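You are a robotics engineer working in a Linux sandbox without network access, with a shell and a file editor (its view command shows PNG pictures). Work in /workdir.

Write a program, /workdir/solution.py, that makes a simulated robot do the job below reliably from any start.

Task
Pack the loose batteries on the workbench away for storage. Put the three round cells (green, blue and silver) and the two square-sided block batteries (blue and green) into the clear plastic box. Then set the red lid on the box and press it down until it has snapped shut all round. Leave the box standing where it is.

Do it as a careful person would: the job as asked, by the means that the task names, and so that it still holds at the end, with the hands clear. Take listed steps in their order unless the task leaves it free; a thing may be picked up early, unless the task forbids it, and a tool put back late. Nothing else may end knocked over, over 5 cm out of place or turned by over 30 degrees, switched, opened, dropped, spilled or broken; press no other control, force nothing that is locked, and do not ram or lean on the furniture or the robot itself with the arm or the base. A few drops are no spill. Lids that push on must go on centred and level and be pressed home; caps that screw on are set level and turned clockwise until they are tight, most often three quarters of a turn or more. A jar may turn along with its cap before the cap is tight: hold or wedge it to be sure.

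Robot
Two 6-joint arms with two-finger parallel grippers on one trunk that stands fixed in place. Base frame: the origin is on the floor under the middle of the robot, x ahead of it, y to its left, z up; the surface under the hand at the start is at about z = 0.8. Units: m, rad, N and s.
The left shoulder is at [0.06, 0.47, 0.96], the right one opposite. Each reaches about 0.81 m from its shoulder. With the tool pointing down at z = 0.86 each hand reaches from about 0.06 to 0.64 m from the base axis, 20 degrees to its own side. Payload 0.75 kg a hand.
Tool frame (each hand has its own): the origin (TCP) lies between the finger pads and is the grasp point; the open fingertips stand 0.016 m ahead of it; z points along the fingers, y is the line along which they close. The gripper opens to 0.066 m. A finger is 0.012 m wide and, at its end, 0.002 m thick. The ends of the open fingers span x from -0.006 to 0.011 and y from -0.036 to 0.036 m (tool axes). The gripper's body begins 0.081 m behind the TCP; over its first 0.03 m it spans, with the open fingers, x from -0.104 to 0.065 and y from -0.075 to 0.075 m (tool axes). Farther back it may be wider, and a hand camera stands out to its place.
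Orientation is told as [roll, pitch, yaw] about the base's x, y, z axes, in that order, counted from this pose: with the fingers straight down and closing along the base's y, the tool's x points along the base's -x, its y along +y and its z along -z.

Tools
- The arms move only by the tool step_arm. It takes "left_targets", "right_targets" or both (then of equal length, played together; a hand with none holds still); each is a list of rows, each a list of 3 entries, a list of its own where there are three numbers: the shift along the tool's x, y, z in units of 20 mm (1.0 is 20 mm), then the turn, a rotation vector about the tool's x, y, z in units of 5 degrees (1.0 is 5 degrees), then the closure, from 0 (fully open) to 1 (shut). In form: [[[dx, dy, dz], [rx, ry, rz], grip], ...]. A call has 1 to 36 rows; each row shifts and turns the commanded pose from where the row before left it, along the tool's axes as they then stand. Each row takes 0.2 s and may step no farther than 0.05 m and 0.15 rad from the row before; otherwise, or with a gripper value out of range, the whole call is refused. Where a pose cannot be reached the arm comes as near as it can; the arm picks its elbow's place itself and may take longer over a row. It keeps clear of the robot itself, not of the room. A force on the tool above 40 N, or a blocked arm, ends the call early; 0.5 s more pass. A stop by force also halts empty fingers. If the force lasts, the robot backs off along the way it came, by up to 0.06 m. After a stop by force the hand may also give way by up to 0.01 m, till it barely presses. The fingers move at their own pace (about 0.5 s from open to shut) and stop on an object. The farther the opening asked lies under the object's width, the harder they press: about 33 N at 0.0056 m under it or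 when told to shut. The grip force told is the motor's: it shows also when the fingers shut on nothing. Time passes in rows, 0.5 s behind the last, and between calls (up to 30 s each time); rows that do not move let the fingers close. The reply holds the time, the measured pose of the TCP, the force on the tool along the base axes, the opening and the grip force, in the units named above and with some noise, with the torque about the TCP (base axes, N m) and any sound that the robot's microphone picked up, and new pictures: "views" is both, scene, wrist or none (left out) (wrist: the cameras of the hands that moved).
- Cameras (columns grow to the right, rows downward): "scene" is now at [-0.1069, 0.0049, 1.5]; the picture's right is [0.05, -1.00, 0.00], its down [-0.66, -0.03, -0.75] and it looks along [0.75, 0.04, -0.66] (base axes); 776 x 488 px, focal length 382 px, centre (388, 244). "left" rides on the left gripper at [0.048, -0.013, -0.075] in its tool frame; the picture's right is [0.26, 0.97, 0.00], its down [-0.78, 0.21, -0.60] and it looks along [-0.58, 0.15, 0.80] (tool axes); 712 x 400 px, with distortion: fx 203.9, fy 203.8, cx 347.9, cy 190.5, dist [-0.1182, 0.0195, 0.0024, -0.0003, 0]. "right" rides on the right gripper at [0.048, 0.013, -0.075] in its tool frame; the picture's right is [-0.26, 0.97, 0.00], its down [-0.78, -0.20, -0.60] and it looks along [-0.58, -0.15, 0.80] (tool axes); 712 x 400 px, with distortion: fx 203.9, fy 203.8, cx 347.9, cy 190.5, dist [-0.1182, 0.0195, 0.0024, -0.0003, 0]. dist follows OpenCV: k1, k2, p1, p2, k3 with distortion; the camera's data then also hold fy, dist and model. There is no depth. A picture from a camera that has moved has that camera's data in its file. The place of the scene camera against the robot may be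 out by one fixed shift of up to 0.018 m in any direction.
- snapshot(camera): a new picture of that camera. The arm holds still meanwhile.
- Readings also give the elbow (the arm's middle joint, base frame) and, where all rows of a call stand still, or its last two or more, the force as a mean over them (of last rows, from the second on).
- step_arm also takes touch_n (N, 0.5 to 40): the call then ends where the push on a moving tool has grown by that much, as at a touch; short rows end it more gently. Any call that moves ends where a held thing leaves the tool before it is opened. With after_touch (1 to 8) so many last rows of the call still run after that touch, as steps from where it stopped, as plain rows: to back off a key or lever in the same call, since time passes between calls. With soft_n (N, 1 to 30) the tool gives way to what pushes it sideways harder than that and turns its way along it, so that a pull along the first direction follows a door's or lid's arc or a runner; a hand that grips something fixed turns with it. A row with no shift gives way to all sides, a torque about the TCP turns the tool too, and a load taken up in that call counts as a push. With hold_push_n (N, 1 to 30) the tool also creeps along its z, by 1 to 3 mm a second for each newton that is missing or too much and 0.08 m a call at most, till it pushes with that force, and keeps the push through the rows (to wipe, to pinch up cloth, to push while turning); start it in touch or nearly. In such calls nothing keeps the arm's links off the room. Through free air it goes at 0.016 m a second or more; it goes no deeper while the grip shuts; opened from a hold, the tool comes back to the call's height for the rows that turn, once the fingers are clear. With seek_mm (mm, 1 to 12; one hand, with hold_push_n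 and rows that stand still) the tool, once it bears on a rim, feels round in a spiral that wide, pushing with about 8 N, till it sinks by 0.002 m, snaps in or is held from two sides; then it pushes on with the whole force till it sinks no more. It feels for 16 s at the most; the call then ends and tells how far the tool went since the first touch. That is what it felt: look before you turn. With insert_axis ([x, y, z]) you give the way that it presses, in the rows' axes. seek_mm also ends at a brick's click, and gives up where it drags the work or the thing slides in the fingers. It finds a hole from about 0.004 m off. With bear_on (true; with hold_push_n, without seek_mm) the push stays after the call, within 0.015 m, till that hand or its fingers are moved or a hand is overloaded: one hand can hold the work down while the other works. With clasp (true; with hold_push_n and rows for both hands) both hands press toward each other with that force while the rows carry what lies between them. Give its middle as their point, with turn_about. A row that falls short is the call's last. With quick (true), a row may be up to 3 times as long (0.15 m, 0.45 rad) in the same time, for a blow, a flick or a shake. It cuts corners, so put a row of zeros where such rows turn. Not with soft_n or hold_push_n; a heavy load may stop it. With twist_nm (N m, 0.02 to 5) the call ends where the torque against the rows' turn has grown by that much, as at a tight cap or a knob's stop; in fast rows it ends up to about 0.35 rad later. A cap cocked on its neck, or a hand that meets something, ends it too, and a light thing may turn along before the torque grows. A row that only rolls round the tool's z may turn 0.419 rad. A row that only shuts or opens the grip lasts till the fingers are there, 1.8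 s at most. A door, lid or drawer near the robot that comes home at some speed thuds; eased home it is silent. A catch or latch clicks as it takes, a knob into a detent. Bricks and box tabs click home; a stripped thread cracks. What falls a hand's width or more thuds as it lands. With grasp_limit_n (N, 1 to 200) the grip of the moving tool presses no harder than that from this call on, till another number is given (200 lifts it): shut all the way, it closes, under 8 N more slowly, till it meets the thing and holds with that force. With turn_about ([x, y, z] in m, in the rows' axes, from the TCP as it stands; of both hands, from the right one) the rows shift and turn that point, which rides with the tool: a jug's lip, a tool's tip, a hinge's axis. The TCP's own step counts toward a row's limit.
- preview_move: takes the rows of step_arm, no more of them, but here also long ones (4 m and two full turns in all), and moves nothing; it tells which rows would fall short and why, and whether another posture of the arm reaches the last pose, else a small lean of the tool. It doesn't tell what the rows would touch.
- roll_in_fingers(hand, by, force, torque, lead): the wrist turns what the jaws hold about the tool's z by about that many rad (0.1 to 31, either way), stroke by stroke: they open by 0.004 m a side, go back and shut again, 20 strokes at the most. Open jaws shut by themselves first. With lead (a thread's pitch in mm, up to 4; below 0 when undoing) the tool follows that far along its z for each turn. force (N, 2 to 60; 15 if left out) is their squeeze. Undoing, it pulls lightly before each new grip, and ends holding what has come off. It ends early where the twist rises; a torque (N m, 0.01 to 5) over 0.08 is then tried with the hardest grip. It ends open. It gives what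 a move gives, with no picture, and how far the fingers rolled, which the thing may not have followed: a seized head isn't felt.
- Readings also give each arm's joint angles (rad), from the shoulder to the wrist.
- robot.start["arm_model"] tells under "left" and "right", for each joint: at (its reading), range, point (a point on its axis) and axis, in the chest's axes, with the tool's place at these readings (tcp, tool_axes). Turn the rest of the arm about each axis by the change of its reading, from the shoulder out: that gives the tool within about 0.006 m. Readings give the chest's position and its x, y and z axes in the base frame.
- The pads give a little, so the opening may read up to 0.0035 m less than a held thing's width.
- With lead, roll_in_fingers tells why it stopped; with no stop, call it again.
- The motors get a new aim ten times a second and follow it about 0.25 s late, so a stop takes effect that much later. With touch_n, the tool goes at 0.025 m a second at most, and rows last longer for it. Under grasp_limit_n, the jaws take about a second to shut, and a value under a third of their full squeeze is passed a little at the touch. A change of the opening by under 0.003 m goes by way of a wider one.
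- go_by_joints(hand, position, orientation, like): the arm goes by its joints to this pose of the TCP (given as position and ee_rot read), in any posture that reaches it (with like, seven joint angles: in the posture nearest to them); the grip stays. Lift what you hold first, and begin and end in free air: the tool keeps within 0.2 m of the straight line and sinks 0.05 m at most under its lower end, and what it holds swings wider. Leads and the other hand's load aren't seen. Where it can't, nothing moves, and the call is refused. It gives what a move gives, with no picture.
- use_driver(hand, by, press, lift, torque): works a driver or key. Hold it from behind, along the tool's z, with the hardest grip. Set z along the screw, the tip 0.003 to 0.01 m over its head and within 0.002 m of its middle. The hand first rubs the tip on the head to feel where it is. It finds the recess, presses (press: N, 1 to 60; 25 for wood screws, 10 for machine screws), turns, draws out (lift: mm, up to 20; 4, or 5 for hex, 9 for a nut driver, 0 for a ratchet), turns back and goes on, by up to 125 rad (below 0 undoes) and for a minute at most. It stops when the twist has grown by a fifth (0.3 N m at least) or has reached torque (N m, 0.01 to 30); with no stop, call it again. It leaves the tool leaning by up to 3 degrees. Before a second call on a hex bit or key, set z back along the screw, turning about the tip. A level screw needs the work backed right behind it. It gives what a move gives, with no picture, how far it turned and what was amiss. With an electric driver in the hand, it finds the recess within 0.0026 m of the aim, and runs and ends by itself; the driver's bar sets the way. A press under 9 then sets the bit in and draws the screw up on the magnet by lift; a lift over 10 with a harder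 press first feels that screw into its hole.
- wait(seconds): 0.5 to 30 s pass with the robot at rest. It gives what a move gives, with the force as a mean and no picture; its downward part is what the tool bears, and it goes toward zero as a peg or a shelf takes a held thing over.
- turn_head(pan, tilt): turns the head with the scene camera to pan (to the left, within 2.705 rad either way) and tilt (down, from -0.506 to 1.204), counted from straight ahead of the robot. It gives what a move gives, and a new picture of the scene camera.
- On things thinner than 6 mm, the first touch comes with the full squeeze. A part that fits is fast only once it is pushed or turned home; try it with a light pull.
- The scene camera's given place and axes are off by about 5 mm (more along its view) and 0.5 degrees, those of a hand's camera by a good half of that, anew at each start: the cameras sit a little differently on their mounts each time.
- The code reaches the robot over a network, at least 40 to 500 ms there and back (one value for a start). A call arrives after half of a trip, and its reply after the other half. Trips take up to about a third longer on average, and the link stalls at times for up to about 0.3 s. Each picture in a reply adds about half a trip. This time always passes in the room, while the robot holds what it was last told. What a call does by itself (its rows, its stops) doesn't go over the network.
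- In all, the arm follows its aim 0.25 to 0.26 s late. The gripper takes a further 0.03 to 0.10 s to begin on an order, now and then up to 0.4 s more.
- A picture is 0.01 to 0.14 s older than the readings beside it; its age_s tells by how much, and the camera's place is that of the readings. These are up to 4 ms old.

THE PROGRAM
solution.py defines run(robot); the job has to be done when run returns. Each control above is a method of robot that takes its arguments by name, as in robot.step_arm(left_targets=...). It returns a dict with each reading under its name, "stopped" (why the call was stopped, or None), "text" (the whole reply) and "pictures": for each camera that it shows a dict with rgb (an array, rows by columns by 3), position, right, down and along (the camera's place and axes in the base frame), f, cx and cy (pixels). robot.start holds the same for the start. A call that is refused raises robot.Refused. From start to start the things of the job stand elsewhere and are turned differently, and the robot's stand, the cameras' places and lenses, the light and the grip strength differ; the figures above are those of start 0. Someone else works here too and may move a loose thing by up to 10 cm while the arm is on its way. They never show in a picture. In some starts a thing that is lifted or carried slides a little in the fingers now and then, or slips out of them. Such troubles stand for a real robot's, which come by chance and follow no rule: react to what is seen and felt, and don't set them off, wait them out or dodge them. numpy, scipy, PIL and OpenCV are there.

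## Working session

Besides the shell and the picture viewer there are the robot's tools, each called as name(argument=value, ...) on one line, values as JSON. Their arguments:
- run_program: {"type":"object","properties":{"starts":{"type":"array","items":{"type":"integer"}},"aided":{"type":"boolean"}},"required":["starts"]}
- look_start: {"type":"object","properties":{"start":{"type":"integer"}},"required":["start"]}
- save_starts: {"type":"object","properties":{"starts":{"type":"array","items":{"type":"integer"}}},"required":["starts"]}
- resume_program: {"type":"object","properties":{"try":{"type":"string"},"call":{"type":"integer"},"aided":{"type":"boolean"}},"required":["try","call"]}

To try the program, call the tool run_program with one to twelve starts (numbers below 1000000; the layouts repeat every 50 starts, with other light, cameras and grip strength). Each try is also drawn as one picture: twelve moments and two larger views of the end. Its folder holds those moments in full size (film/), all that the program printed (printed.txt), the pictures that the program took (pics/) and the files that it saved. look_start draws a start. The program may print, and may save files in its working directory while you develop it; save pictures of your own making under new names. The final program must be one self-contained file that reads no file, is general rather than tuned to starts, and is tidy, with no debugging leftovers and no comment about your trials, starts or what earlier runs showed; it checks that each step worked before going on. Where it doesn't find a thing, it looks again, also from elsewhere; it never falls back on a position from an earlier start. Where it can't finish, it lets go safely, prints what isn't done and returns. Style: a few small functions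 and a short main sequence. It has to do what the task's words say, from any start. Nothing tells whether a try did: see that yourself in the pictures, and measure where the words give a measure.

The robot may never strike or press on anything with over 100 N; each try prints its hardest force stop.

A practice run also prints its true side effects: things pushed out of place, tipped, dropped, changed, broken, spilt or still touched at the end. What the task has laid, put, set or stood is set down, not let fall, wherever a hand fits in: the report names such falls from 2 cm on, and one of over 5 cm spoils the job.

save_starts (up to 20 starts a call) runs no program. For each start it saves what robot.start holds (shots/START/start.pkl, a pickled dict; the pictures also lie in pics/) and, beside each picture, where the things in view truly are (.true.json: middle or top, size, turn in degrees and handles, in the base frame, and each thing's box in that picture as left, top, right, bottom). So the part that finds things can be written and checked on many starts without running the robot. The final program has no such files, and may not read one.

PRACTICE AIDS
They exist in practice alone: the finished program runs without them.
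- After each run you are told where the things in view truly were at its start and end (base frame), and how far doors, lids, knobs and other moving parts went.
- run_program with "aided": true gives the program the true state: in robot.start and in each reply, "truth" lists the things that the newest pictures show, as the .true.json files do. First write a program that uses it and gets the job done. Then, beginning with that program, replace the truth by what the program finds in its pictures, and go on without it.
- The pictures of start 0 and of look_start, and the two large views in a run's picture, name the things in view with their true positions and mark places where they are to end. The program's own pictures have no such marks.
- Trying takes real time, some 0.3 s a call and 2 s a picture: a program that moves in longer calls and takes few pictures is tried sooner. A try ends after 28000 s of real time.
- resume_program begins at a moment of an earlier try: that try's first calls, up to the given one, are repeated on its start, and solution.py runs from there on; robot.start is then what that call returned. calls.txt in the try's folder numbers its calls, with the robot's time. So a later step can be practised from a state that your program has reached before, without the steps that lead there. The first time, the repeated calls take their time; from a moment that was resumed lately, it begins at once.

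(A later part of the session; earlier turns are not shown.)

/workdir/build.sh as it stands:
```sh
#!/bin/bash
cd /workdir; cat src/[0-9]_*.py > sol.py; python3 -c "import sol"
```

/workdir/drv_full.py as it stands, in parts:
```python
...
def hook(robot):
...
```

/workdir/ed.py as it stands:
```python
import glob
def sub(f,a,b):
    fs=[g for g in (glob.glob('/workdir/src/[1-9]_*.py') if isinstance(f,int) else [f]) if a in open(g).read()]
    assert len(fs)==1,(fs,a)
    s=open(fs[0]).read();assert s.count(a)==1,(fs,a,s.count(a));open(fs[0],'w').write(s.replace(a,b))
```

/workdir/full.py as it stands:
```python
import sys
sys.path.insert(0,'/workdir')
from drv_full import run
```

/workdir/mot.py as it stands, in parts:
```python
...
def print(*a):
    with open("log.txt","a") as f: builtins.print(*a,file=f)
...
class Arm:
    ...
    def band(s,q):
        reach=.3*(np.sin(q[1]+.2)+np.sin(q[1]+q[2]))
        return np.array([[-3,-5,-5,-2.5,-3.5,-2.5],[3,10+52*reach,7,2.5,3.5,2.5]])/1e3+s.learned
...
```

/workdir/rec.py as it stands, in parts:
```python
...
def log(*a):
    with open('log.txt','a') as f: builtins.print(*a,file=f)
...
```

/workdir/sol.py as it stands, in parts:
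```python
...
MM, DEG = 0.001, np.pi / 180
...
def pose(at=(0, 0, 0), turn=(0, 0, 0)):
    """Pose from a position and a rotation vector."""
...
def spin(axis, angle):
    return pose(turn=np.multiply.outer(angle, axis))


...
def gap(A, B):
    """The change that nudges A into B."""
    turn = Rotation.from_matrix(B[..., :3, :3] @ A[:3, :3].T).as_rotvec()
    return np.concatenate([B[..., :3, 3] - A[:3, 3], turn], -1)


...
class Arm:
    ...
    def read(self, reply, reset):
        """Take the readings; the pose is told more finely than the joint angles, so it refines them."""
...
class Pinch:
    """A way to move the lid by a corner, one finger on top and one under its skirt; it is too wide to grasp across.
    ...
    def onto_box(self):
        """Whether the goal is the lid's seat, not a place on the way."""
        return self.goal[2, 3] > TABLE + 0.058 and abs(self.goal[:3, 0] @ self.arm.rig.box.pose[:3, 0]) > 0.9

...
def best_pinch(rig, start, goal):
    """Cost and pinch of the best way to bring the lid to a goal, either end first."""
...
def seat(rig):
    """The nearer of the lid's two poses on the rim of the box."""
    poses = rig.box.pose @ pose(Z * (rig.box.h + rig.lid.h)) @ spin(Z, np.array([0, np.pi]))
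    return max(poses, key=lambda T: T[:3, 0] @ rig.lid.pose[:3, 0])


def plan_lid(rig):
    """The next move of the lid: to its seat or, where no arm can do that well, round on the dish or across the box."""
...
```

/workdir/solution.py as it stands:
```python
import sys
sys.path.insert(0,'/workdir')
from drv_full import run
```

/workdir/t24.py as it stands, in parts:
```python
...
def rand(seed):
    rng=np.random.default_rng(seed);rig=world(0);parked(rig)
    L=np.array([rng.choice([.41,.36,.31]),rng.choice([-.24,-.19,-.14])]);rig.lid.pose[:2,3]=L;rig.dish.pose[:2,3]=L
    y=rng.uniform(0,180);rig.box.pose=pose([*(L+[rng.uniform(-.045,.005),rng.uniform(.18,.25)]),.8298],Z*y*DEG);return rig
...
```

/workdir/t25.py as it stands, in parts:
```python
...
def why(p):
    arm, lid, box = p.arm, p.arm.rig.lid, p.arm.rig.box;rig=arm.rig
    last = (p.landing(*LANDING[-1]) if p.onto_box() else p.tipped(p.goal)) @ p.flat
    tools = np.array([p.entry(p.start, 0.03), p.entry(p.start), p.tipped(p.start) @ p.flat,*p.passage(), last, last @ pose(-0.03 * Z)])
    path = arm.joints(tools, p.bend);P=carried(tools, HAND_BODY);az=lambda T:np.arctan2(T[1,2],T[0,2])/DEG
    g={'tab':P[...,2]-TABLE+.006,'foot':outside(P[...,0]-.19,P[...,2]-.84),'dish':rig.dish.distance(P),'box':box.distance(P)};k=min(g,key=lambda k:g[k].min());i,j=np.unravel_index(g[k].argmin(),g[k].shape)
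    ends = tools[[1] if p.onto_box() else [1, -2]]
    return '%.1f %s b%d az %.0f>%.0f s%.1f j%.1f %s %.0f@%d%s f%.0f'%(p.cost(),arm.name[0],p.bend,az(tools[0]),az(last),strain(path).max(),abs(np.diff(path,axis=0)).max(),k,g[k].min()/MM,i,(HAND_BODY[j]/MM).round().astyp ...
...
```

```bash
cd /workdir && python3 - <<'E'
from ed import sub
sub(8,'''    for between in on_dish:
        if best > 5:
            cost, pinch = best_pinch(rig, rig.lid.pose, between)
            cost += 4 + best_pinch(rig, between, seat(rig))[0]
            if cost < best:
                best, plan = cost, pinch
''','''    across_box = seat(rig) @ spin(Z, np.arange(60, 121, 15) * DEG)
    for between, detour in [(T, 4) for T in on_dish] + [(T, 8) for T in across_box]:
        if best > detour + 1:
            cost, pinch = best_pinch(rig, rig.lid.pose, between)
            cost += detour + best_pinch(rig, between, seat(rig))[0]
            if cost < best:
                best, plan = cost, pinch
''')
E
./build.sh; cat > t27.py <<'E'
from t25 import *
for s in map(int,sys.argv[1:]):
    rig=rand(s);print(s,round(yaw(rig.box))%180,rig.box.pose[:2,3],rig.lid.pose[:2,3])
    for i in range(3):
        try: p=plan_lid(rig)
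        except Trouble: print('FAIL');break
        print('    a%.0f'%(p.angle/DEG),why(p),'BOX%.0f'%(gap(rig.box.pose,p.goal)[5]/DEG%180) if p.goal[2,3]>.86 else '')
        if p.onto_box(): break
        rig.lid.pose=p.goal
E
python3 t27.py 2 3 15 53 59 24 > /tmp/a & python3 t27.py 171 187 193 182 164 6 > /tmp/b; wait; cat /tmp/a /tmp/b
```

```text
2 54 [ 0.31 -0.05] [ 0.31 -0.24]
    a20 2.1 r b1 az 70>138 s0.0 j0.4 tab 13@1[-20 -75 -73] f1 BOX105
    a76 5.3 l b-1 az -125>-50 s1.4 j0.2 tab 14@19[-20 -75 -73] f5 BOX0
3 43 [ 0.31 -0.02] [ 0.31 -0.24]
    a20 2.4 r b1 az 70>142 s0.3 j0.4 tab 13@1[-20 -75 -73] f1 BOX120
    a68 6.1 l b1 az -129>-69 s0.6 j0.2 tab 15@19[ 20  75 -73] f-2 BOX0
15 147 [0.28 0.04] [ 0.31 -0.14]
    a36 7.4 l b1 az -126>-130 s0.9 j0.1 box 8@1[-66 -21 -97] f1 BOX120
    a52 0.3 l b1 az -145>-86 s0.0 j0.3 tab 17@19[-20  75 -73] f27 BOX0
53 129 [0.28 0.01] [ 0.31 -0.24]
    a12 6.4 r b1 az 102>141 s3.2 j0.2 tab 13@1[-20  75 -73] f1 BOX0
59 149 [0.27 0.02] [ 0.31 -0.19]
    a12 8.6 r b1 az 78>137 s0.0 j0.3 dish 8@19[ 20 -75 -73] f1 BOX0
24 73 [ 0.34 -0.02] [ 0.36 -0.24]
    a44 5.0 r b1 az 46>133 s2.7 j0.5 tab 13@1[-20 -75 -73] f0 BOX105
    a60 2.0 l b-1 az -122>-47 s0.1 j0.2 tab 16@19[-20 -75 -73] f8 BOX0
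171 137 [ 0.29 -0.04] [ 0.31 -0.24]
FAIL
187 63 [ 0.34 -0.04] [ 0.36 -0.24]
    a36 1.5 r b1 az 54>131 s0.1 j0.4 tab 13@1[-20 -75 -73] f1 BOX105
    a76 4.0 l b-1 az -116>-40 s0.0 j0.3 tab 14@19[-20 -75 -73] f5 BOX0
193 45 [ 0.35 -0.  ] [ 0.36 -0.19]
    a28 1.6 r b1 az 118>134 s0.7 j0.1 tab 13@1[-20  75 -73] f2 BOX60
    a12 3.3 l b-1 az -63>-123 s0.0 j0.2 tab 18@19[-20  75 -73] f28 BOX0
182 57 [ 0.29 -0.04] [ 0.31 -0.24]
    a20 2.1 r b1 az 70>142 s0.0 j0.4 tab 13@1[-20 -75 -73] f1 BOX105
    a68 9.8 l b-1 az -130>-54 s0.9 j0.2 foot 8@20[  20   75 -102] f9 BOX0
164 64 [ 0.33 -0.05] [ 0.36 -0.24]
    a36 1.5 r b1 az 54>132 s0.0 j0.4 tab 13@1[-20 -75 -73] f1 BOX105
    a68 4.0 l b-1 az -123>-48 s1.2 j0.2 tab 15@19[-20 -75 -73] f7 BOX0
6 62 [0.33 0.02] [ 0.36 -0.19]
    a36 1.6 r b1 az 54>130 s0.2 j0.4 tab 13@1[-20  75 -73] f1 BOX105
    a68 2.8 l b-1 az -125>-50 s0.0 j0.2 tab 15@19[-20 -75 -73] f7 BOX0
```

```bash
cd /workdir && cat > bd3.py <<'E'
import sys,numpy as np,glob
np.set_printoptions(precision=1,suppress=True,linewidth=200)
R=[]
for f in sorted(glob.glob(f'runs/{sys.argv[1]}/band.txt')):
  t=open(f.replace('band','log')).read()
  if 'out of reach' in t or 'commanded pose' in t: continue
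  A=np.loadtxt(f)
  for side in (1,-1):
    B=A[A[:,0]==side];flips=np.r_[0,np.cumsum(np.diff(np.sign(B[:,5]))!=0)]
    R+=list(B[flips>0])
B=np.array(R);q,d,e,L=B[:,1:7],B[:,7:13],B[:,13:19],B[:,19:31].reshape(-1,2,6);print(len(B))
reach=.3*(np.sin(q[:,1]+.2)+np.sin(q[:,1]+q[:,2]));S=np.zeros((len(B),2,6));S[:]=[[-3,-5,-5,-2.5,-3.5,-2.5],[3,10,7,2.5,3.5,2.5]];S[:,1,1]+=52*reach
for j in range(6):
  for k,s in ((0,1),(1,-1)):
    m=d[:,j]*s>.02;y=(e[m,j]+L[m,k,j])*1e3+S[m,k,j];X=np.c_[np.ones(m.sum()),reach[m]];c=np.linalg.lstsq(X,y,rcond=None)[0]
    print(j,k,m.sum(),'mean %.1f'%y.mean(),c,'sd %.1f'%(y-X@c).std(),'work %.1f'%y[reach[m]>.4].mean())
E
python3 bd3.py '04[4-7]_*'
```

```text
Traceback (most recent call last):
  File "/workdir/bd3.py", line 10, in <module>
    R+=list(B[flips>0])
            ~^^^^^^^^^
IndexError: boolean index did not match indexed array along axis 0; size of axis is 0 but size of corresponding boolean axis is 1
```

```bash
cd /workdir && sed -i 's/R+=list(B\[flips>0\])/R+=list(B[flips>0]) if len(B) else []/' bd3.py && python3 bd3.py '04[0-7]_*' 2>&1 | tail -14
```

```text
96
0 0 29 mean -2.1 [-4.9  8.2] sd 3.7 work -0.7
0 1 21 mean 1.3 [-0.5  4.5] sd 4.4 work 1.8
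1 0 33 mean 3.2 [-2.7 12.9] sd 3.9 work 3.9
1 1 25 mean 30.7 [  0.1 103. ] sd 4.3 work 48.9
2 0 24 mean -2.2 [-1.8 -1.4] sd 2.9 work -2.9
2 1 32 mean 15.2 [11.7  8. ] sd 4.2 work 15.7
3 0 31 mean -4.4 [-3.1 -3.8] sd 4.2 work -4.9
3 1 24 mean 1.6 [ 3.3 -4.3] sd 5.3 work 1.6
4 0 31 mean -1.0 [  5.3 -15.9] sd 2.8 work -2.9
4 1 30 mean 4.5 [ 5.  -1.4] sd 3.0 work 4.3
5 0 20 mean -3.7 [-6.3  6.2] sd 6.2 work -3.7
5 1 26 mean 6.5 [ 8.8 -6.6] sd 5.3 work 5.3
```

```bash
cd /workdir && python3 - <<'E'
from ed import sub
sub(2,'''        return 1e-3 * np.array([[-3, -5, -5, -2.5, -3.5, -2.5], [3, 10 + 52 * reach, 7, 2.5, 3.5, 2.5]]) + self.learnt''',
'''        return 1e-3 * np.array([[-2, 12 * reach - 2, -2, -3, -2.5, -3], [2, 100 * reach, 15, 3, 4, 3]]) + self.learnt''')
E
./build.sh; cat > drv_wide.py <<'E'
from drv_full import *
import drv_full
def run(robot):
    rec=hook(robot)
    b=next(t for t in robot.start['truth'] if 'box' in t['name']) if any('box' in t['name'] for t in robot.start['truth']) else None
    oc=sol.Pinch.cost;op=sol.plan_lid;st={'n':0}
    def key(): return int(round(rec.T['clear spares box']['yaw']))%180
    def cost(p):
        want=st['want']
        return oc(p)+(((p.angle/sol.DEG-want)/6)**2-((p.angle/sol.DEG-42)/20)**2 if want else 0)
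    def plan(rig):
        st['n']+=1;mode=st['mode'];st['want']=mode if st['n']<=2 and mode<90 else 0
        p=op(rig)
        if mode>=90 and st['n']==1:
            o=[]
            for T in sol.seat(rig)@sol.spin(sol.Z,np.arange(60,121,15)*sol.DEG):
                c,q=sol.best_pinch(rig,rig.lid.pose,T);o.append((c+sol.best_pinch(rig,T,sol.seat(rig))[0],q))
            p=min(o,key=lambda x:x[0])[1]
        log('PRINT',rec.n,'PLAN a%.0f %s b%d c%.1f %s'%(p.angle/sol.DEG,p.arm.name[0],p.bend,oc(p),'seat' if p.onto_box() else 'cross' if p.goal[2,3]>.86 else 'dish'));return p
    opk=sol.pack
    def pack(rig):
        if 'mode' not in st:
            M={9:60,54:90,112:12,4:68,154:90,99:90,117:20,7:76,171:68,147:90,35:12,109:12};st['mode']=M[min(M,key=lambda k:abs(k-key()))]
        opk(rig)
    sol.pack=pack;sol.Pinch.cost=cost;sol.plan_lid=plan
    sol.run(rec)
E
sed 's/drv_full/drv_wide/' full.py > solution.py; python3 -c "import solution"
```

```text
(no output)
```

run_program(starts=[100,101,102,103,154,106,107,110,114,117,119,163], aided=true)

```text
start 100: the program ran to its end; ended at 904 s after 431 calls; force stops 0; side effects: none; picture: runs/048_start100/film.png
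truly, at the start (base frame, m): green rechargeable cell middle [0.5, 0.1, 0.807], turned 0.0 degrees; clear spares box middle [0.382, -0.017, 0.83], turned -171.0 degrees; blue rechargeable cell middle [0.44, 0.1, 0.807], turned 0.0 degrees; silver rechargeable cell middle [0.38, 0.1, 0.807], turned 0.0 degrees; block battery middle [0.545, 0.098, 0.824], turned -146.0 degrees; block battery middle [0.363, -0.104, 0.824], turned 168.0 degrees; lid middle [0.41, -0.24, 0.85], turned -90.0 degrees; steel parts dish middle [0.41, -0.24, 0.821], turned -90.0 degrees; red spare board middle [0.6, 0.095, 0.804], turned -79.0 degrees; soldering iron cord middle [0.628, -0.045, 0.808]; brass wool tip cleaner middle [0.66, -0.215, 0.814], turned -90.0 degrees; touch stylus middle [0.681, 0.231, 0.804], turned 104.0 degrees; circuit board with a cold joint middle [0.65, -0.33, 0.806], turned -84.0 degrees; black spare board middle [0.595, 0.405, 0.804], turned -116.0 degrees
truly, at the end (base frame, m): clear spares box middle [0.381, -0.015, 0.83], turned -171.0 degrees; blue rechargeable cell middle [0.413, -0.011, 0.811], turned 10.0 degrees; silver rechargeable cell middle [0.434, -0.008, 0.811], turned 6.0 degrees; purple spare board middle [0.595, -0.505, 0.804], turned -113.0 degrees; steel parts dish middle [0.409, -0.237, 0.821], turned -89.0 degrees; black spare board middle [0.595, 0.405, 0.804], turned -116.0 degrees; pliers middle [0.681, -0.571, 0.807], turned 2.0 degrees
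truly, parts that move: parts scale tare button slides from 0 (shut) to 2 (open) mm: -0 at the start, -0 to -0 on the way, -0 at the end; heat dial turns from -125 (shut) to 125 (open) degrees: -125 at the start, -125 to -125 on the way, -125 at the end; soldering station switch turns from -10 (shut) to 10 (open) degrees: -10 at the start, -10 to -10 on the way, -10 at the end; fume fan switch turns from -10 (shut) to 10 (open) degrees: -10 at the start, -10 to -10 on the way, -10 at the end

start 101: the program ran to its end; ended at 1018 s after 445 calls; force stops 0; side effects: none; picture: runs/048_start101/film.png
truly, at the start (base frame, m): green rechargeable cell middle [0.4, 0.2, 0.807], turned 0.0 degrees; clear spares box middle [0.291, 0.062, 0.83], turned 54.0 degrees; blue rechargeable cell middle [0.34, 0.2, 0.807], turned 0.0 degrees; silver rechargeable cell middle [0.28, 0.2, 0.807], turned 0.0 degrees; block battery middle [0.449, 0.159, 0.824], turned 173.0 degrees; block battery middle [0.413, -0.002, 0.824], turned -159.0 degrees; lid middle [0.31, -0.14, 0.85], turned -90.0 degrees; steel parts dish middle [0.31, -0.14, 0.821], turned -90.0 degrees; large nut middle [0.488, -0.09, 0.803], turned -90.0 degrees; red spare board middle [0.5, 0.195, 0.804], turned -79.0 degrees; large washer middle [0.503, -0.125, 0.801], turned -10.0 degrees; wing nut middle [0.508, -0.165, 0.807], turned -50.0 degrees; touch stylus middle [0.581, 0.331, 0.804], turned 104.0 degrees; soldering iron cord middle [0.528, 0.055, 0.808]; marker pen middle [0.56, 0.43, 0.809], turned -20.0 degrees; brass wool tip cleaner middle [0.56, -0.115, 0.814], turned -90.0 degrees
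truly, at the end (base frame, m): clear spares box middle [0.294, 0.061, 0.83], turned 54.0 degrees; black spare board middle [0.495, 0.505, 0.804], turned -116.0 degrees; parts scale tare button middle [0.524, -0.625, 0.819], slid to -0.0 (shut 0.0, open 0.002); purple spare board middle [0.495, -0.405, 0.804], turned -113.0 degrees; marker pen middle [0.56, 0.43, 0.809], turned -20.0 degrees; pliers middle [0.581, -0.471, 0.807], turned 2.0 degrees; parts scale middle [0.61, -0.57, 0.809], turned -90.0 degrees; touch stylus middle [0.581, 0.331, 0.804], turned 104.0 degrees; stub aerial middle [0.647, 0.433, 0.804], turned 14.0 degrees; flux pen middle [0.604, -0.313, 0.807], turned -97.0 degrees; usb extender middle [0.681, 0.451, 0.804], turned -17.0 degrees; red spare board middle [0.5, 0.195, 0.804], turned -79.0 degrees; circuit board with a cold joint middle [0.55, -0.23, 0.806], turned -84.0 degrees
truly, parts that move: parts scale tare button slides from 0 (shut) to 2 (open) mm: -0 at the start, -0 to -0 on the way, -0 at the end; soldering station switch turns from -10 (shut) to 10 (open) degrees: -10 at the start, -10 to -10 on the way, -10 at the end; heat dial turns from -125 (shut) to 125 (open) degrees: -125 at the start, -125 to -125 on the way, -125 at the end

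start 102: the program ran to its end; ended at 972 s after 423 calls; force stops 0; side effects: none; picture: runs/048_start102/film.png
truly, at the start (base frame, m): green rechargeable cell middle [0.5, 0.15, 0.807], turned 0.0 degrees; clear spares box middle [0.391, 0.015, 0.83], turned -68.0 degrees; blue rechargeable cell middle [0.44, 0.15, 0.807], turned 0.0 degrees; silver rechargeable cell middle [0.38, 0.15, 0.807], turned 0.0 degrees; block battery middle [0.503, 0.096, 0.824], turned -17.0 degrees; block battery middle [0.522, -0.025, 0.824], turned -8.0 degrees; lid middle [0.41, -0.19, 0.85], turned -90.0 degrees; steel parts dish middle [0.41, -0.19, 0.821], turned -90.0 degrees; brass wool tip cleaner middle [0.66, -0.165, 0.814], turned -90.0 degrees; soldering iron cord middle [0.628, 0.005, 0.808]; red spare board middle [0.6, 0.145, 0.804], turned -79.0 degrees; circuit board with a cold joint middle [0.65, -0.28, 0.806], turned -84.0 degrees
truly, at the end (base frame, m): green rechargeable cell middle [0.418, -0.025, 0.811], turned 115.0 degrees; clear spares box middle [0.404, 0.002, 0.83], turned -66.0 degrees; blue rechargeable cell middle [0.424, -0.044, 0.811], turned 115.0 degrees; purple spare board middle [0.595, -0.455, 0.804], turned -113.0 degrees; black spare board middle [0.595, 0.455, 0.804], turned -116.0 degrees; steel parts dish middle [0.41, -0.19, 0.821], turned -90.0 degrees; pliers middle [0.681, -0.521, 0.807], turned 2.0 degrees; marker pen middle [0.66, 0.38, 0.809], turned -20.0 degrees
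truly, parts that move: parts scale tare button slides from 0 (shut) to 2 (open) mm: -0 at the start, -0 to -0 on the way, -0 at the end; heat dial turns from -125 (shut) to 125 (open) degrees: -125 at the start, -125 to -125 on the way, -125 at the end; soldering station switch turns from -10 (shut) to 10 (open) degrees: -10 at the start, -10 to -10 on the way, -10 at the end; fume fan switch turns from -10 (shut) to 10 (open) degrees: -10 at the start, -10 to -10 on the way, -10 at the end
pack: the fingers missed the silver cell
cover: stopped in row 4 (right hand): the held thing left the tool; the commanded pose is now the measured one

start 103: the program ran to its end; ended at 1025 s after 456 calls; force stops 0; side effects: none; picture: runs/048_start103/film.png
truly, at the start (base frame, m): green rechargeable cell middle [0.4, 0.2, 0.807], turned 0.0 degrees; clear spares box middle [0.28, 0.025, 0.83], turned 4.0 degrees; blue rechargeable cell middle [0.34, 0.2, 0.807], turned 0.0 degrees; silver rechargeable cell middle [0.28, 0.2, 0.807], turned 0.0 degrees; block battery middle [0.37, 0.131, 0.824], turned -96.0 degrees; block battery middle [0.419, 0.018, 0.824], turned -156.0 degrees; lid middle [0.31, -0.14, 0.85], turned -90.0 degrees; steel parts dish middle [0.31, -0.14, 0.821], turned -90.0 degrees; soldering iron cord middle [0.528, 0.055, 0.808]; brass wool tip cleaner middle [0.56, -0.115, 0.814], turned -90.0 degrees; red spare board middle [0.5, 0.195, 0.804], turned -79.0 degrees; circuit board with a cold joint middle [0.55, -0.23, 0.806], turned -84.0 degrees; soldering iron middle [0.65, -0.035, 0.838], turned 90.0 degrees; heat dial middle [0.63, 0.1, 0.83], turned to -125.0 degrees (shut -125.0, open 125.0); solder reel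 middle [0.645, -0.115, 0.813], turned -77.0 degrees; iron stand middle [0.661, -0.035, 0.827], turned -90.0 degrees
truly, at the end (base frame, m): clear spares box middle [0.299, 0.014, 0.83], turned 3.0 degrees; black spare board middle [0.495, 0.505, 0.804], turned -116.0 degrees; parts scale tare button middle [0.524, -0.625, 0.819], slid to -0.0 (shut 0.0, open 0.002); purple spare board middle [0.495, -0.405, 0.804], turned -113.0 degrees; pliers middle [0.581, -0.471, 0.807], turned 2.0 degrees; marker pen middle [0.56, 0.43, 0.809], turned -20.0 degrees; parts scale middle [0.61, -0.57, 0.809], turned -90.0 degrees; touch stylus middle [0.581, 0.331, 0.804], turned 104.0 degrees; stub aerial middle [0.647, 0.433, 0.804], turned 14.0 degrees; flux pen middle [0.604, -0.313, 0.807], turned -97.0 degrees; usb extender middle [0.681, 0.452, 0.804], turned -17.0 degrees; circuit board with a cold joint middle [0.55, -0.23, 0.806], turned -84.0 degrees; red spare board middle [0.5, 0.195, 0.804], turned -79.0 degrees
truly, parts that move: heat dial turns from -125 (shut) to 125 (open) degrees: -125 at the start, -125 to -125 on the way, -125 at the end; parts scale tare button slides from 0 (shut) to 2 (open) mm: -0 at the start, -0 to -0 on the way, -0 at the end; soldering station switch turns from -10 (shut) to 10 (open) degrees: -10 at the start, -10 to -10 on the way, -10 at the end
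pack: the fingers missed the silver cell

start 154: the program ran to its end; ended at 895 s after 389 calls; force stops 0; side effects: none; picture: runs/048_start154/film.png
truly, at the start (base frame, m): green rechargeable cell middle [0.5, 0.2, 0.807], turned 0.0 degrees; clear spares box middle [0.411, 0.044, 0.83], turned 154.0 degrees; blue rechargeable cell middle [0.44, 0.2, 0.807], turned 0.0 degrees; silver rechargeable cell middle [0.38, 0.2, 0.807], turned 0.0 degrees; block battery middle [0.561, 0.082, 0.824], turned -128.0 degrees; block battery middle [0.554, -0.061, 0.824], turned -131.0 degrees; lid middle [0.41, -0.14, 0.85], turned -90.0 degrees; steel parts dish middle [0.41, -0.14, 0.821], turned -90.0 degrees; red spare board middle [0.6, 0.195, 0.804], turned -79.0 degrees; soldering iron cord middle [0.628, 0.055, 0.808]; touch stylus middle [0.681, 0.331, 0.804], turned 104.0 degrees; soldering station switch middle [0.734, 0.138, 0.827], turned to -10.0 degrees (shut -10.0, open 10.0); cross screwdriver middle [0.74, 0.255, 0.815], turned -6.0 degrees; heat dial middle [0.73, 0.1, 0.83], turned to -125.0 degrees (shut -125.0, open 125.0); marker pen middle [0.66, 0.43, 0.809], turned -20.0 degrees; brass wool tip cleaner middle [0.66, -0.115, 0.814], turned -90.0 degrees
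truly, at the end (base frame, m): clear spares box middle [0.41, 0.041, 0.83], turned 154.0 degrees; blue rechargeable cell middle [0.444, 0.024, 0.811], turned 158.0 degrees; silver rechargeable cell middle [0.458, 0.019, 0.811], turned 158.0 degrees; black spare board middle [0.595, 0.505, 0.804], turned -116.0 degrees; purple spare board middle [0.595, -0.405, 0.804], turned -113.0 degrees; marker pen middle [0.66, 0.43, 0.809], turned -20.0 degrees; pliers middle [0.681, -0.471, 0.807], turned 2.0 degrees
truly, parts that move: soldering station switch turns from -10 (shut) to 10 (open) degrees: -10 at the start, -10 to -10 on the way, -10 at the end; heat dial turns from -125 (shut) to 125 (open) degrees: -125 at the start, -125 to -125 on the way, -125 at the end; parts scale tare button slides from 0 (shut) to 2 (open) mm: -0 at the start, -0 to -0 on the way, -0 at the end; fume fan switch turns from -10 (shut) to 10 (open) degrees: -10 at the start, -10 to -10 on the way, -10 at the end

start 106: the program ran to its end; ended at 853 s after 403 calls; force stops 0; side effects: none; picture: runs/048_start106/film.png
truly, at the start (base frame, m): green rechargeable cell middle [0.5, 0.15, 0.807], turned 0.0 degrees; clear spares box middle [0.37, 0.012, 0.83], turned -81.0 degrees; blue rechargeable cell middle [0.44, 0.15, 0.807], turned 0.0 degrees; silver rechargeable cell middle [0.38, 0.15, 0.807], turned 0.0 degrees; block battery middle [0.453, 0.0, 0.824], turned -102.0 degrees; block battery middle [0.557, -0.126, 0.824], turned -27.0 degrees; lid middle [0.41, -0.19, 0.85], turned -90.0 degrees; steel parts dish middle [0.41, -0.19, 0.821], turned -90.0 degrees; red spare board middle [0.6, 0.145, 0.804], turned -79.0 degrees; touch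 stylus middle [0.681, 0.281, 0.804], turned 104.0 degrees; brass wool tip cleaner middle [0.66, -0.165, 0.814], turned -90.0 degrees; soldering iron cord middle [0.628, 0.005, 0.808]; marker pen middle [0.66, 0.38, 0.809], turned -20.0 degrees; black spare board middle [0.595, 0.455, 0.804], turned -116.0 degrees; circuit board with a cold joint middle [0.65, -0.28, 0.806], turned -84.0 degrees; cross screwdriver middle [0.74, 0.205, 0.815], turned -6.0 degrees
truly, at the end (base frame, m): clear spares box middle [0.369, 0.013, 0.83], turned -82.0 degrees; purple spare board middle [0.595, -0.455, 0.804], turned -113.0 degrees; black spare board middle [0.595, 0.455, 0.804], turned -116.0 degrees; parts scale tare button middle [0.624, -0.675, 0.819], slid to -0.0 (shut 0.0, open 0.002); steel parts dish middle [0.41, -0.19, 0.821], turned -90.0 degrees; pliers middle [0.681, -0.521, 0.807], turned 2.0 degrees; marker pen middle [0.66, 0.38, 0.809], turned -20.0 degrees
truly, parts that move: parts scale tare button slides from 0 (shut) to 2 (open) mm: -0 at the start, -0 to -0 on the way, -0 at the end; heat dial turns from -125 (shut) to 125 (open) degrees: -125 at the start, -125 to -125 on the way, -125 at the end; soldering station switch turns from -10 (shut) to 10 (open) degrees: -10 at the start, -10 to -10 on the way, -10 at the end

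start 107: the program ran to its end; ended at 879 s after 390 calls; force stops 0; side effects: none; picture: runs/048_start107/film.png
truly, at the start (base frame, m): green rechargeable cell middle [0.45, 0.1, 0.807], turned 0.0 degrees; clear spares box middle [0.326, -0.036, 0.83], turned 117.0 degrees; blue rechargeable cell middle [0.39, 0.1, 0.807], turned 0.0 degrees; silver rechargeable cell middle [0.33, 0.1, 0.807], turned 0.0 degrees; block battery middle [0.467, 0.006, 0.824], turned 14.0 degrees; block battery middle [0.434, -0.065, 0.824], turned -11.0 degrees; lid middle [0.36, -0.24, 0.85], turned -90.0 degrees; steel parts dish middle [0.36, -0.24, 0.821], turned -90.0 degrees; soldering iron cord middle [0.578, -0.045, 0.808]; brass wool tip cleaner middle [0.61, -0.215, 0.814], turned -90.0 degrees; red spare board middle [0.55, 0.095, 0.804], turned -79.0 degrees; soldering iron middle [0.7, -0.135, 0.838], turned 90.0 degrees; circuit board with a cold joint middle [0.6, -0.33, 0.806], turned -84.0 degrees; heat dial middle [0.68, 0.0, 0.83], turned to -125.0 degrees (shut -125.0, open 125.0); solder reel middle [0.695, -0.215, 0.813], turned -77.0 degrees
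truly, at the end (base frame, m): clear spares box middle [0.333, -0.039, 0.83], turned 118.0 degrees; purple spare board middle [0.545, -0.505, 0.804], turned -113.0 degrees; black spare board middle [0.545, 0.405, 0.804], turned -116.0 degrees; steel parts dish middle [0.36, -0.24, 0.821], turned -90.0 degrees; pliers middle [0.631, -0.571, 0.807], turned 2.0 degrees; circuit board with a cold joint middle [0.6, -0.33, 0.806], turned -84.0 degrees; wing nut middle [0.558, -0.265, 0.807], turned -50.0 degrees; marker pen middle [0.61, 0.33, 0.809], turned -20.0 degrees; flux pen middle [0.654, -0.413, 0.807], turned -97.0 degrees; parts scale middle [0.66, -0.67, 0.809], turned -90.0 degrees; large washer middle [0.553, -0.225, 0.801], turned -10.0 degrees
truly, parts that move: heat dial turns from -125 (shut) to 125 (open) degrees: -125 at the start, -125 to -125 on the way, -125 at the end; parts scale tare button slides from 0 (shut) to 2 (open) mm: -0 at the start, -0 to -0 on the way, -0 at the end; soldering station switch turns from -10 (shut) to 10 (open) degrees: -10 at the start, -10 to -10 on the way, -10 at the end
pack: the fingers missed the silver cell

start 110: the program ran to its end; ended at 886 s after 393 calls; force stops 0; side effects: none; picture: runs/048_start110/film.png
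truly, at the start (base frame, m): green rechargeable cell middle [0.45, 0.15, 0.807], turned 0.0 degrees; clear spares box middle [0.335, -0.028, 0.83], turned 7.0 degrees; blue rechargeable cell middle [0.39, 0.15, 0.807], turned 0.0 degrees; silver rechargeable cell middle [0.33, 0.15, 0.807], turned 0.0 degrees; block battery middle [0.465, 0.066, 0.824], turned -55.0 degrees; block battery middle [0.498, -0.162, 0.824], turned 70.0 degrees; lid middle [0.36, -0.19, 0.85], turned -90.0 degrees; steel parts dish middle [0.36, -0.19, 0.821], turned -90.0 degrees; red spare board middle [0.55, 0.145, 0.804], turned -79.0 degrees; soldering iron cord middle [0.578, 0.005, 0.808]; touch stylus middle [0.631, 0.281, 0.804], turned 104.0 degrees; brass wool tip cleaner middle [0.61, -0.165, 0.814], turned -90.0 degrees
truly, at the end (base frame, m): clear spares box middle [0.343, -0.027, 0.83], turned 6.0 degrees; purple spare board middle [0.545, -0.455, 0.804], turned -113.0 degrees; black spare board middle [0.545, 0.455, 0.804], turned -116.0 degrees; pliers middle [0.631, -0.522, 0.807], turned 2.0 degrees; marker pen middle [0.61, 0.38, 0.809], turned -20.0 degrees; steel parts dish middle [0.36, -0.19, 0.821], turned -90.0 degrees; parts scale middle [0.66, -0.62, 0.809], turned -90.0 degrees; circuit board with a cold joint middle [0.6, -0.28, 0.806], turned -84.0 degrees; flux pen middle [0.654, -0.363, 0.807], turned -97.0 degrees
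truly, parts that move: parts scale tare button slides from 0 (shut) to 2 (open) mm: -0 at the start, -0 to -0 on the way, -0 at the end; heat dial turns from -125 (shut) to 125 (open) degrees: -125 at the start, -125 to -125 on the way, -125 at the end; soldering station switch turns from -10 (shut) to 10 (open) degrees: -10 at the start, -10 to -10 on the way, -10 at the end

start 114: the program ran to its end; ended at 811 s after 400 calls; force stops 0; side effects: none; picture: runs/048_start114/film.png
truly, at the start (base frame, m): green rechargeable cell middle [0.45, 0.2, 0.807], turned 0.0 degrees; clear spares box middle [0.343, 0.093, 0.83], turned 171.0 degrees; blue rechargeable cell middle [0.39, 0.2, 0.807], turned 0.0 degrees; silver rechargeable cell middle [0.33, 0.2, 0.807], turned 0.0 degrees; block battery middle [0.514, 0.069, 0.824], turned 172.0 degrees; block battery middle [0.467, 0.108, 0.824], turned -146.0 degrees; lid middle [0.36, -0.14, 0.85], turned -90.0 degrees; steel parts dish middle [0.36, -0.14, 0.821], turned -90.0 degrees; red spare board middle [0.55, 0.195, 0.804], turned -79.0 degrees; black spare board middle [0.545, 0.505, 0.804], turned -116.0 degrees; marker pen middle [0.61, 0.43, 0.809], turned -20.0 degrees; touch stylus middle [0.631, 0.331, 0.804], turned 104.0 degrees; soldering iron cord middle [0.578, 0.055, 0.808]; brass wool tip cleaner middle [0.61, -0.115, 0.814], turned -90.0 degrees; cross screwdriver middle [0.69, 0.255, 0.815], turned -6.0 degrees; circuit board with a cold joint middle [0.6, -0.23, 0.806], turned -84.0 degrees
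truly, at the end (base frame, m): clear spares box middle [0.35, 0.087, 0.83], turned 172.0 degrees; black spare board middle [0.545, 0.505, 0.804], turned -116.0 degrees; purple spare board middle [0.545, -0.405, 0.804], turned -113.0 degrees; marker pen middle [0.61, 0.43, 0.809], turned -20.0 degrees; pliers middle [0.631, -0.472, 0.807], turned 2.0 degrees; parts scale middle [0.66, -0.57, 0.809], turned -90.0 degrees; touch stylus middle [0.631, 0.331, 0.804], turned 104.0 degrees; stub aerial middle [0.697, 0.433, 0.804], turned 14.0 degrees
truly, parts that move: parts scale tare button slides from 0 (shut) to 2 (open) mm: -0 at the start, -0 to -0 on the way, -0 at the end; heat dial turns from -125 (shut) to 125 (open) degrees: -125 at the start, -125 to -125 on the way, -125 at the end; soldering station switch turns from -10 (shut) to 10 (open) degrees: -10 at the start, -10 to -10 on the way, -10 at the end; fan rotor turns from 0 (shut) to 360 (open) degrees: -0 at the start, -0 to -0 on the way, -0 at the end

start 117: the program ran to its end; ended at 901 s after 438 calls; force stops 0; side effects: none; picture: runs/048_start117/film.png
truly, at the start (base frame, m): green rechargeable cell middle [0.5, 0.1, 0.807], turned 0.0 degrees; clear spares box middle [0.386, -0.037, 0.83], turned 147.0 degrees; blue rechargeable cell middle [0.44, 0.1, 0.807], turned 0.0 degrees; silver rechargeable cell middle [0.38, 0.1, 0.807], turned 0.0 degrees; block battery middle [0.549, -0.026, 0.824], turned -44.0 degrees; block battery middle [0.51, -0.159, 0.824], turned 100.0 degrees; lid middle [0.41, -0.24, 0.85], turned -90.0 degrees; steel parts dish middle [0.41, -0.24, 0.821], turned -90.0 degrees; red spare board middle [0.6, 0.095, 0.804],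 turned -79.0 degrees; brass wool tip cleaner middle [0.66, -0.215, 0.814], turned -90.0 degrees; circuit board with a cold joint middle [0.65, -0.33, 0.806], turned -84.0 degrees; soldering iron cord middle [0.628, -0.045, 0.808]; soldering iron middle [0.75, -0.135, 0.838], turned 90.0 degrees; touch stylus middle [0.681, 0.231, 0.804], turned 104.0 degrees; solder reel middle [0.745, -0.215, 0.813], turned -77.0 degrees; purple spare board middle [0.595, -0.505, 0.804], turned -113.0 degrees
truly, at the end (base frame, m): green rechargeable cell middle [0.425, -0.051, 0.811], turned -22.0 degrees; clear spares box middle [0.393, -0.032, 0.83], turned 149.0 degrees; blue rechargeable cell middle [0.439, -0.057, 0.811], turned -22.0 degrees; purple spare board middle [0.595, -0.505, 0.804], turned -113.0 degrees; steel parts dish middle [0.41, -0.239, 0.821], turned -90.0 degrees; black spare board middle [0.595, 0.405, 0.804], turned -116.0 degrees; pliers middle [0.681, -0.571, 0.807], turned 2.0 degrees
truly, parts that move: parts scale tare button slides from 0 (shut) to 2 (open) mm: -0 at the start, -0 to -0 on the way, -0 at the end; heat dial turns from -125 (shut) to 125 (open) degrees: -125 at the start, -125 to -125 on the way, -125 at the end; soldering station switch turns from -10 (shut) to 10 (open) degrees: -10 at the start, -10 to -10 on the way, -10 at the end; fume fan switch turns from -10 (shut) to 10 (open) degrees: -10 at the start, -10 to -10 on the way, -10 at the end
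pack: the fingers missed the silver cell

start 119: the program ran to its end; ended at 748 s after 340 calls; force stops 0; side effects: none; picture: runs/048_start119/film.png
truly, at the start (base frame, m): green rechargeable cell middle [0.5, 0.15, 0.807], turned 0.0 degrees; clear spares box middle [0.385, -0.002, 0.83], turned 35.0 degrees; blue rechargeable cell middle [0.44, 0.15, 0.807], turned 0.0 degrees; silver rechargeable cell middle [0.38, 0.15, 0.807], turned 0.0 degrees; block battery middle [0.549, 0.163, 0.824], turned -166.0 degrees; block battery middle [0.536, -0.005, 0.824], turned 169.0 degrees; lid middle [0.41, -0.19, 0.85], turned -90.0 degrees; steel parts dish middle [0.41, -0.19, 0.821], turned -90.0 degrees; red spare board middle [0.6, 0.145, 0.804], turned -79.0 degrees; soldering iron cord middle [0.628, 0.005, 0.808]; touch stylus middle [0.681, 0.281, 0.804], turned 104.0 degrees
truly, at the end (base frame, m): clear spares box middle [0.39, -0.004, 0.83], turned 35.0 degrees; black spare board middle [0.595, 0.455, 0.804], turned -116.0 degrees; purple spare board middle [0.595, -0.455, 0.804], turned -113.0 degrees; steel parts dish middle [0.41, -0.19, 0.821], turned -90.0 degrees; pliers middle [0.681, -0.521, 0.807], turned 2.0 degrees; marker pen middle [0.66, 0.38, 0.809], turned -20.0 degrees
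truly, parts that move: parts scale tare button slides from 0 (shut) to 2 (open) mm: -0 at the start, -0 to -0 on the way, -0 at the end; heat dial turns from -125 (shut) to 125 (open) degrees: -125 at the start, -125 to -125 on the way, -125 at the end; soldering station switch turns from -10 (shut) to 10 (open) degrees: -10 at the start, -10 to -10 on the way, -10 at the end

start 163: the program ran to its end; ended at 706 s after 327 calls; force stops 0; side effects: none; picture: runs/048_start163/film.png
truly, at the start (base frame, m): green rechargeable cell middle [0.45, 0.1, 0.807], turned 0.0 degrees; clear spares box middle [0.327, -0.036, 0.83], turned 109.0 degrees; blue rechargeable cell middle [0.39, 0.1, 0.807], turned 0.0 degrees; silver rechargeable cell middle [0.33, 0.1, 0.807], turned 0.0 degrees; block battery middle [0.51, 0.066, 0.824], turned 113.0 degrees; block battery middle [0.494, -0.23, 0.824], turned 77.0 degrees; lid middle [0.36, -0.24, 0.85], turned -90.0 degrees; steel parts dish middle [0.36, -0.24, 0.821], turned -90.0 degrees; large washer middle [0.553, -0.225, 0.801], turned -10.0 degrees; brass wool tip cleaner middle [0.61, -0.215, 0.814], turned -90.0 degrees; circuit board with a cold joint middle [0.6, -0.33, 0.806], turned -84.0 degrees; soldering iron cord middle [0.578, -0.045, 0.808]; soldering iron middle [0.7, -0.135, 0.838], turned 90.0 degrees; red spare board middle [0.55, 0.095, 0.804], turned -79.0 degrees; solder reel middle [0.695, -0.215, 0.813], turned -77.0 degrees; purple spare board middle [0.545, -0.505, 0.804], turned -113.0 degrees
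truly, at the end (base frame, m): clear spares box middle [0.335, -0.042, 0.83], turned 112.0 degrees; purple spare board middle [0.545, -0.505, 0.804], turned -113.0 degrees; black spare board middle [0.545, 0.405, 0.804], turned -116.0 degrees; steel parts dish middle [0.36, -0.24, 0.821], turned -90.0 degrees; pliers middle [0.631, -0.571, 0.807], turned 2.0 degrees; parts scale tare button middle [0.574, -0.725, 0.819], slid to -0.0 (shut 0.0, open 0.002); circuit board with a cold joint middle [0.6, -0.33, 0.806], turned -84.0 degrees; marker pen middle [0.61, 0.33, 0.809], turned -20.0 degrees; wing nut middle [0.558, -0.265, 0.807], turned -50.0 degrees; flux pen middle [0.654, -0.413, 0.807], turned -97.0 degrees; parts scale middle [0.66, -0.67, 0.809], turned -90.0 degrees
truly, parts that move: parts scale tare button slides from 0 (shut) to 2 (open) mm: -0 at the start, -0 to -0 on the way, -0 at the end; heat dial turns from -125 (shut) to 125 (open) degrees: -125 at the start, -125 to -125 on the way, -125 at the end; soldering station switch turns from -10 (shut) to 10 (open) degrees: -10 at the start, -10 to -10 on the way, -10 at the end; fan rotor turns from 0 (shut) to 360 (open) degrees: -0 at the start, -0 to -0 on the way, -0 at the end
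```

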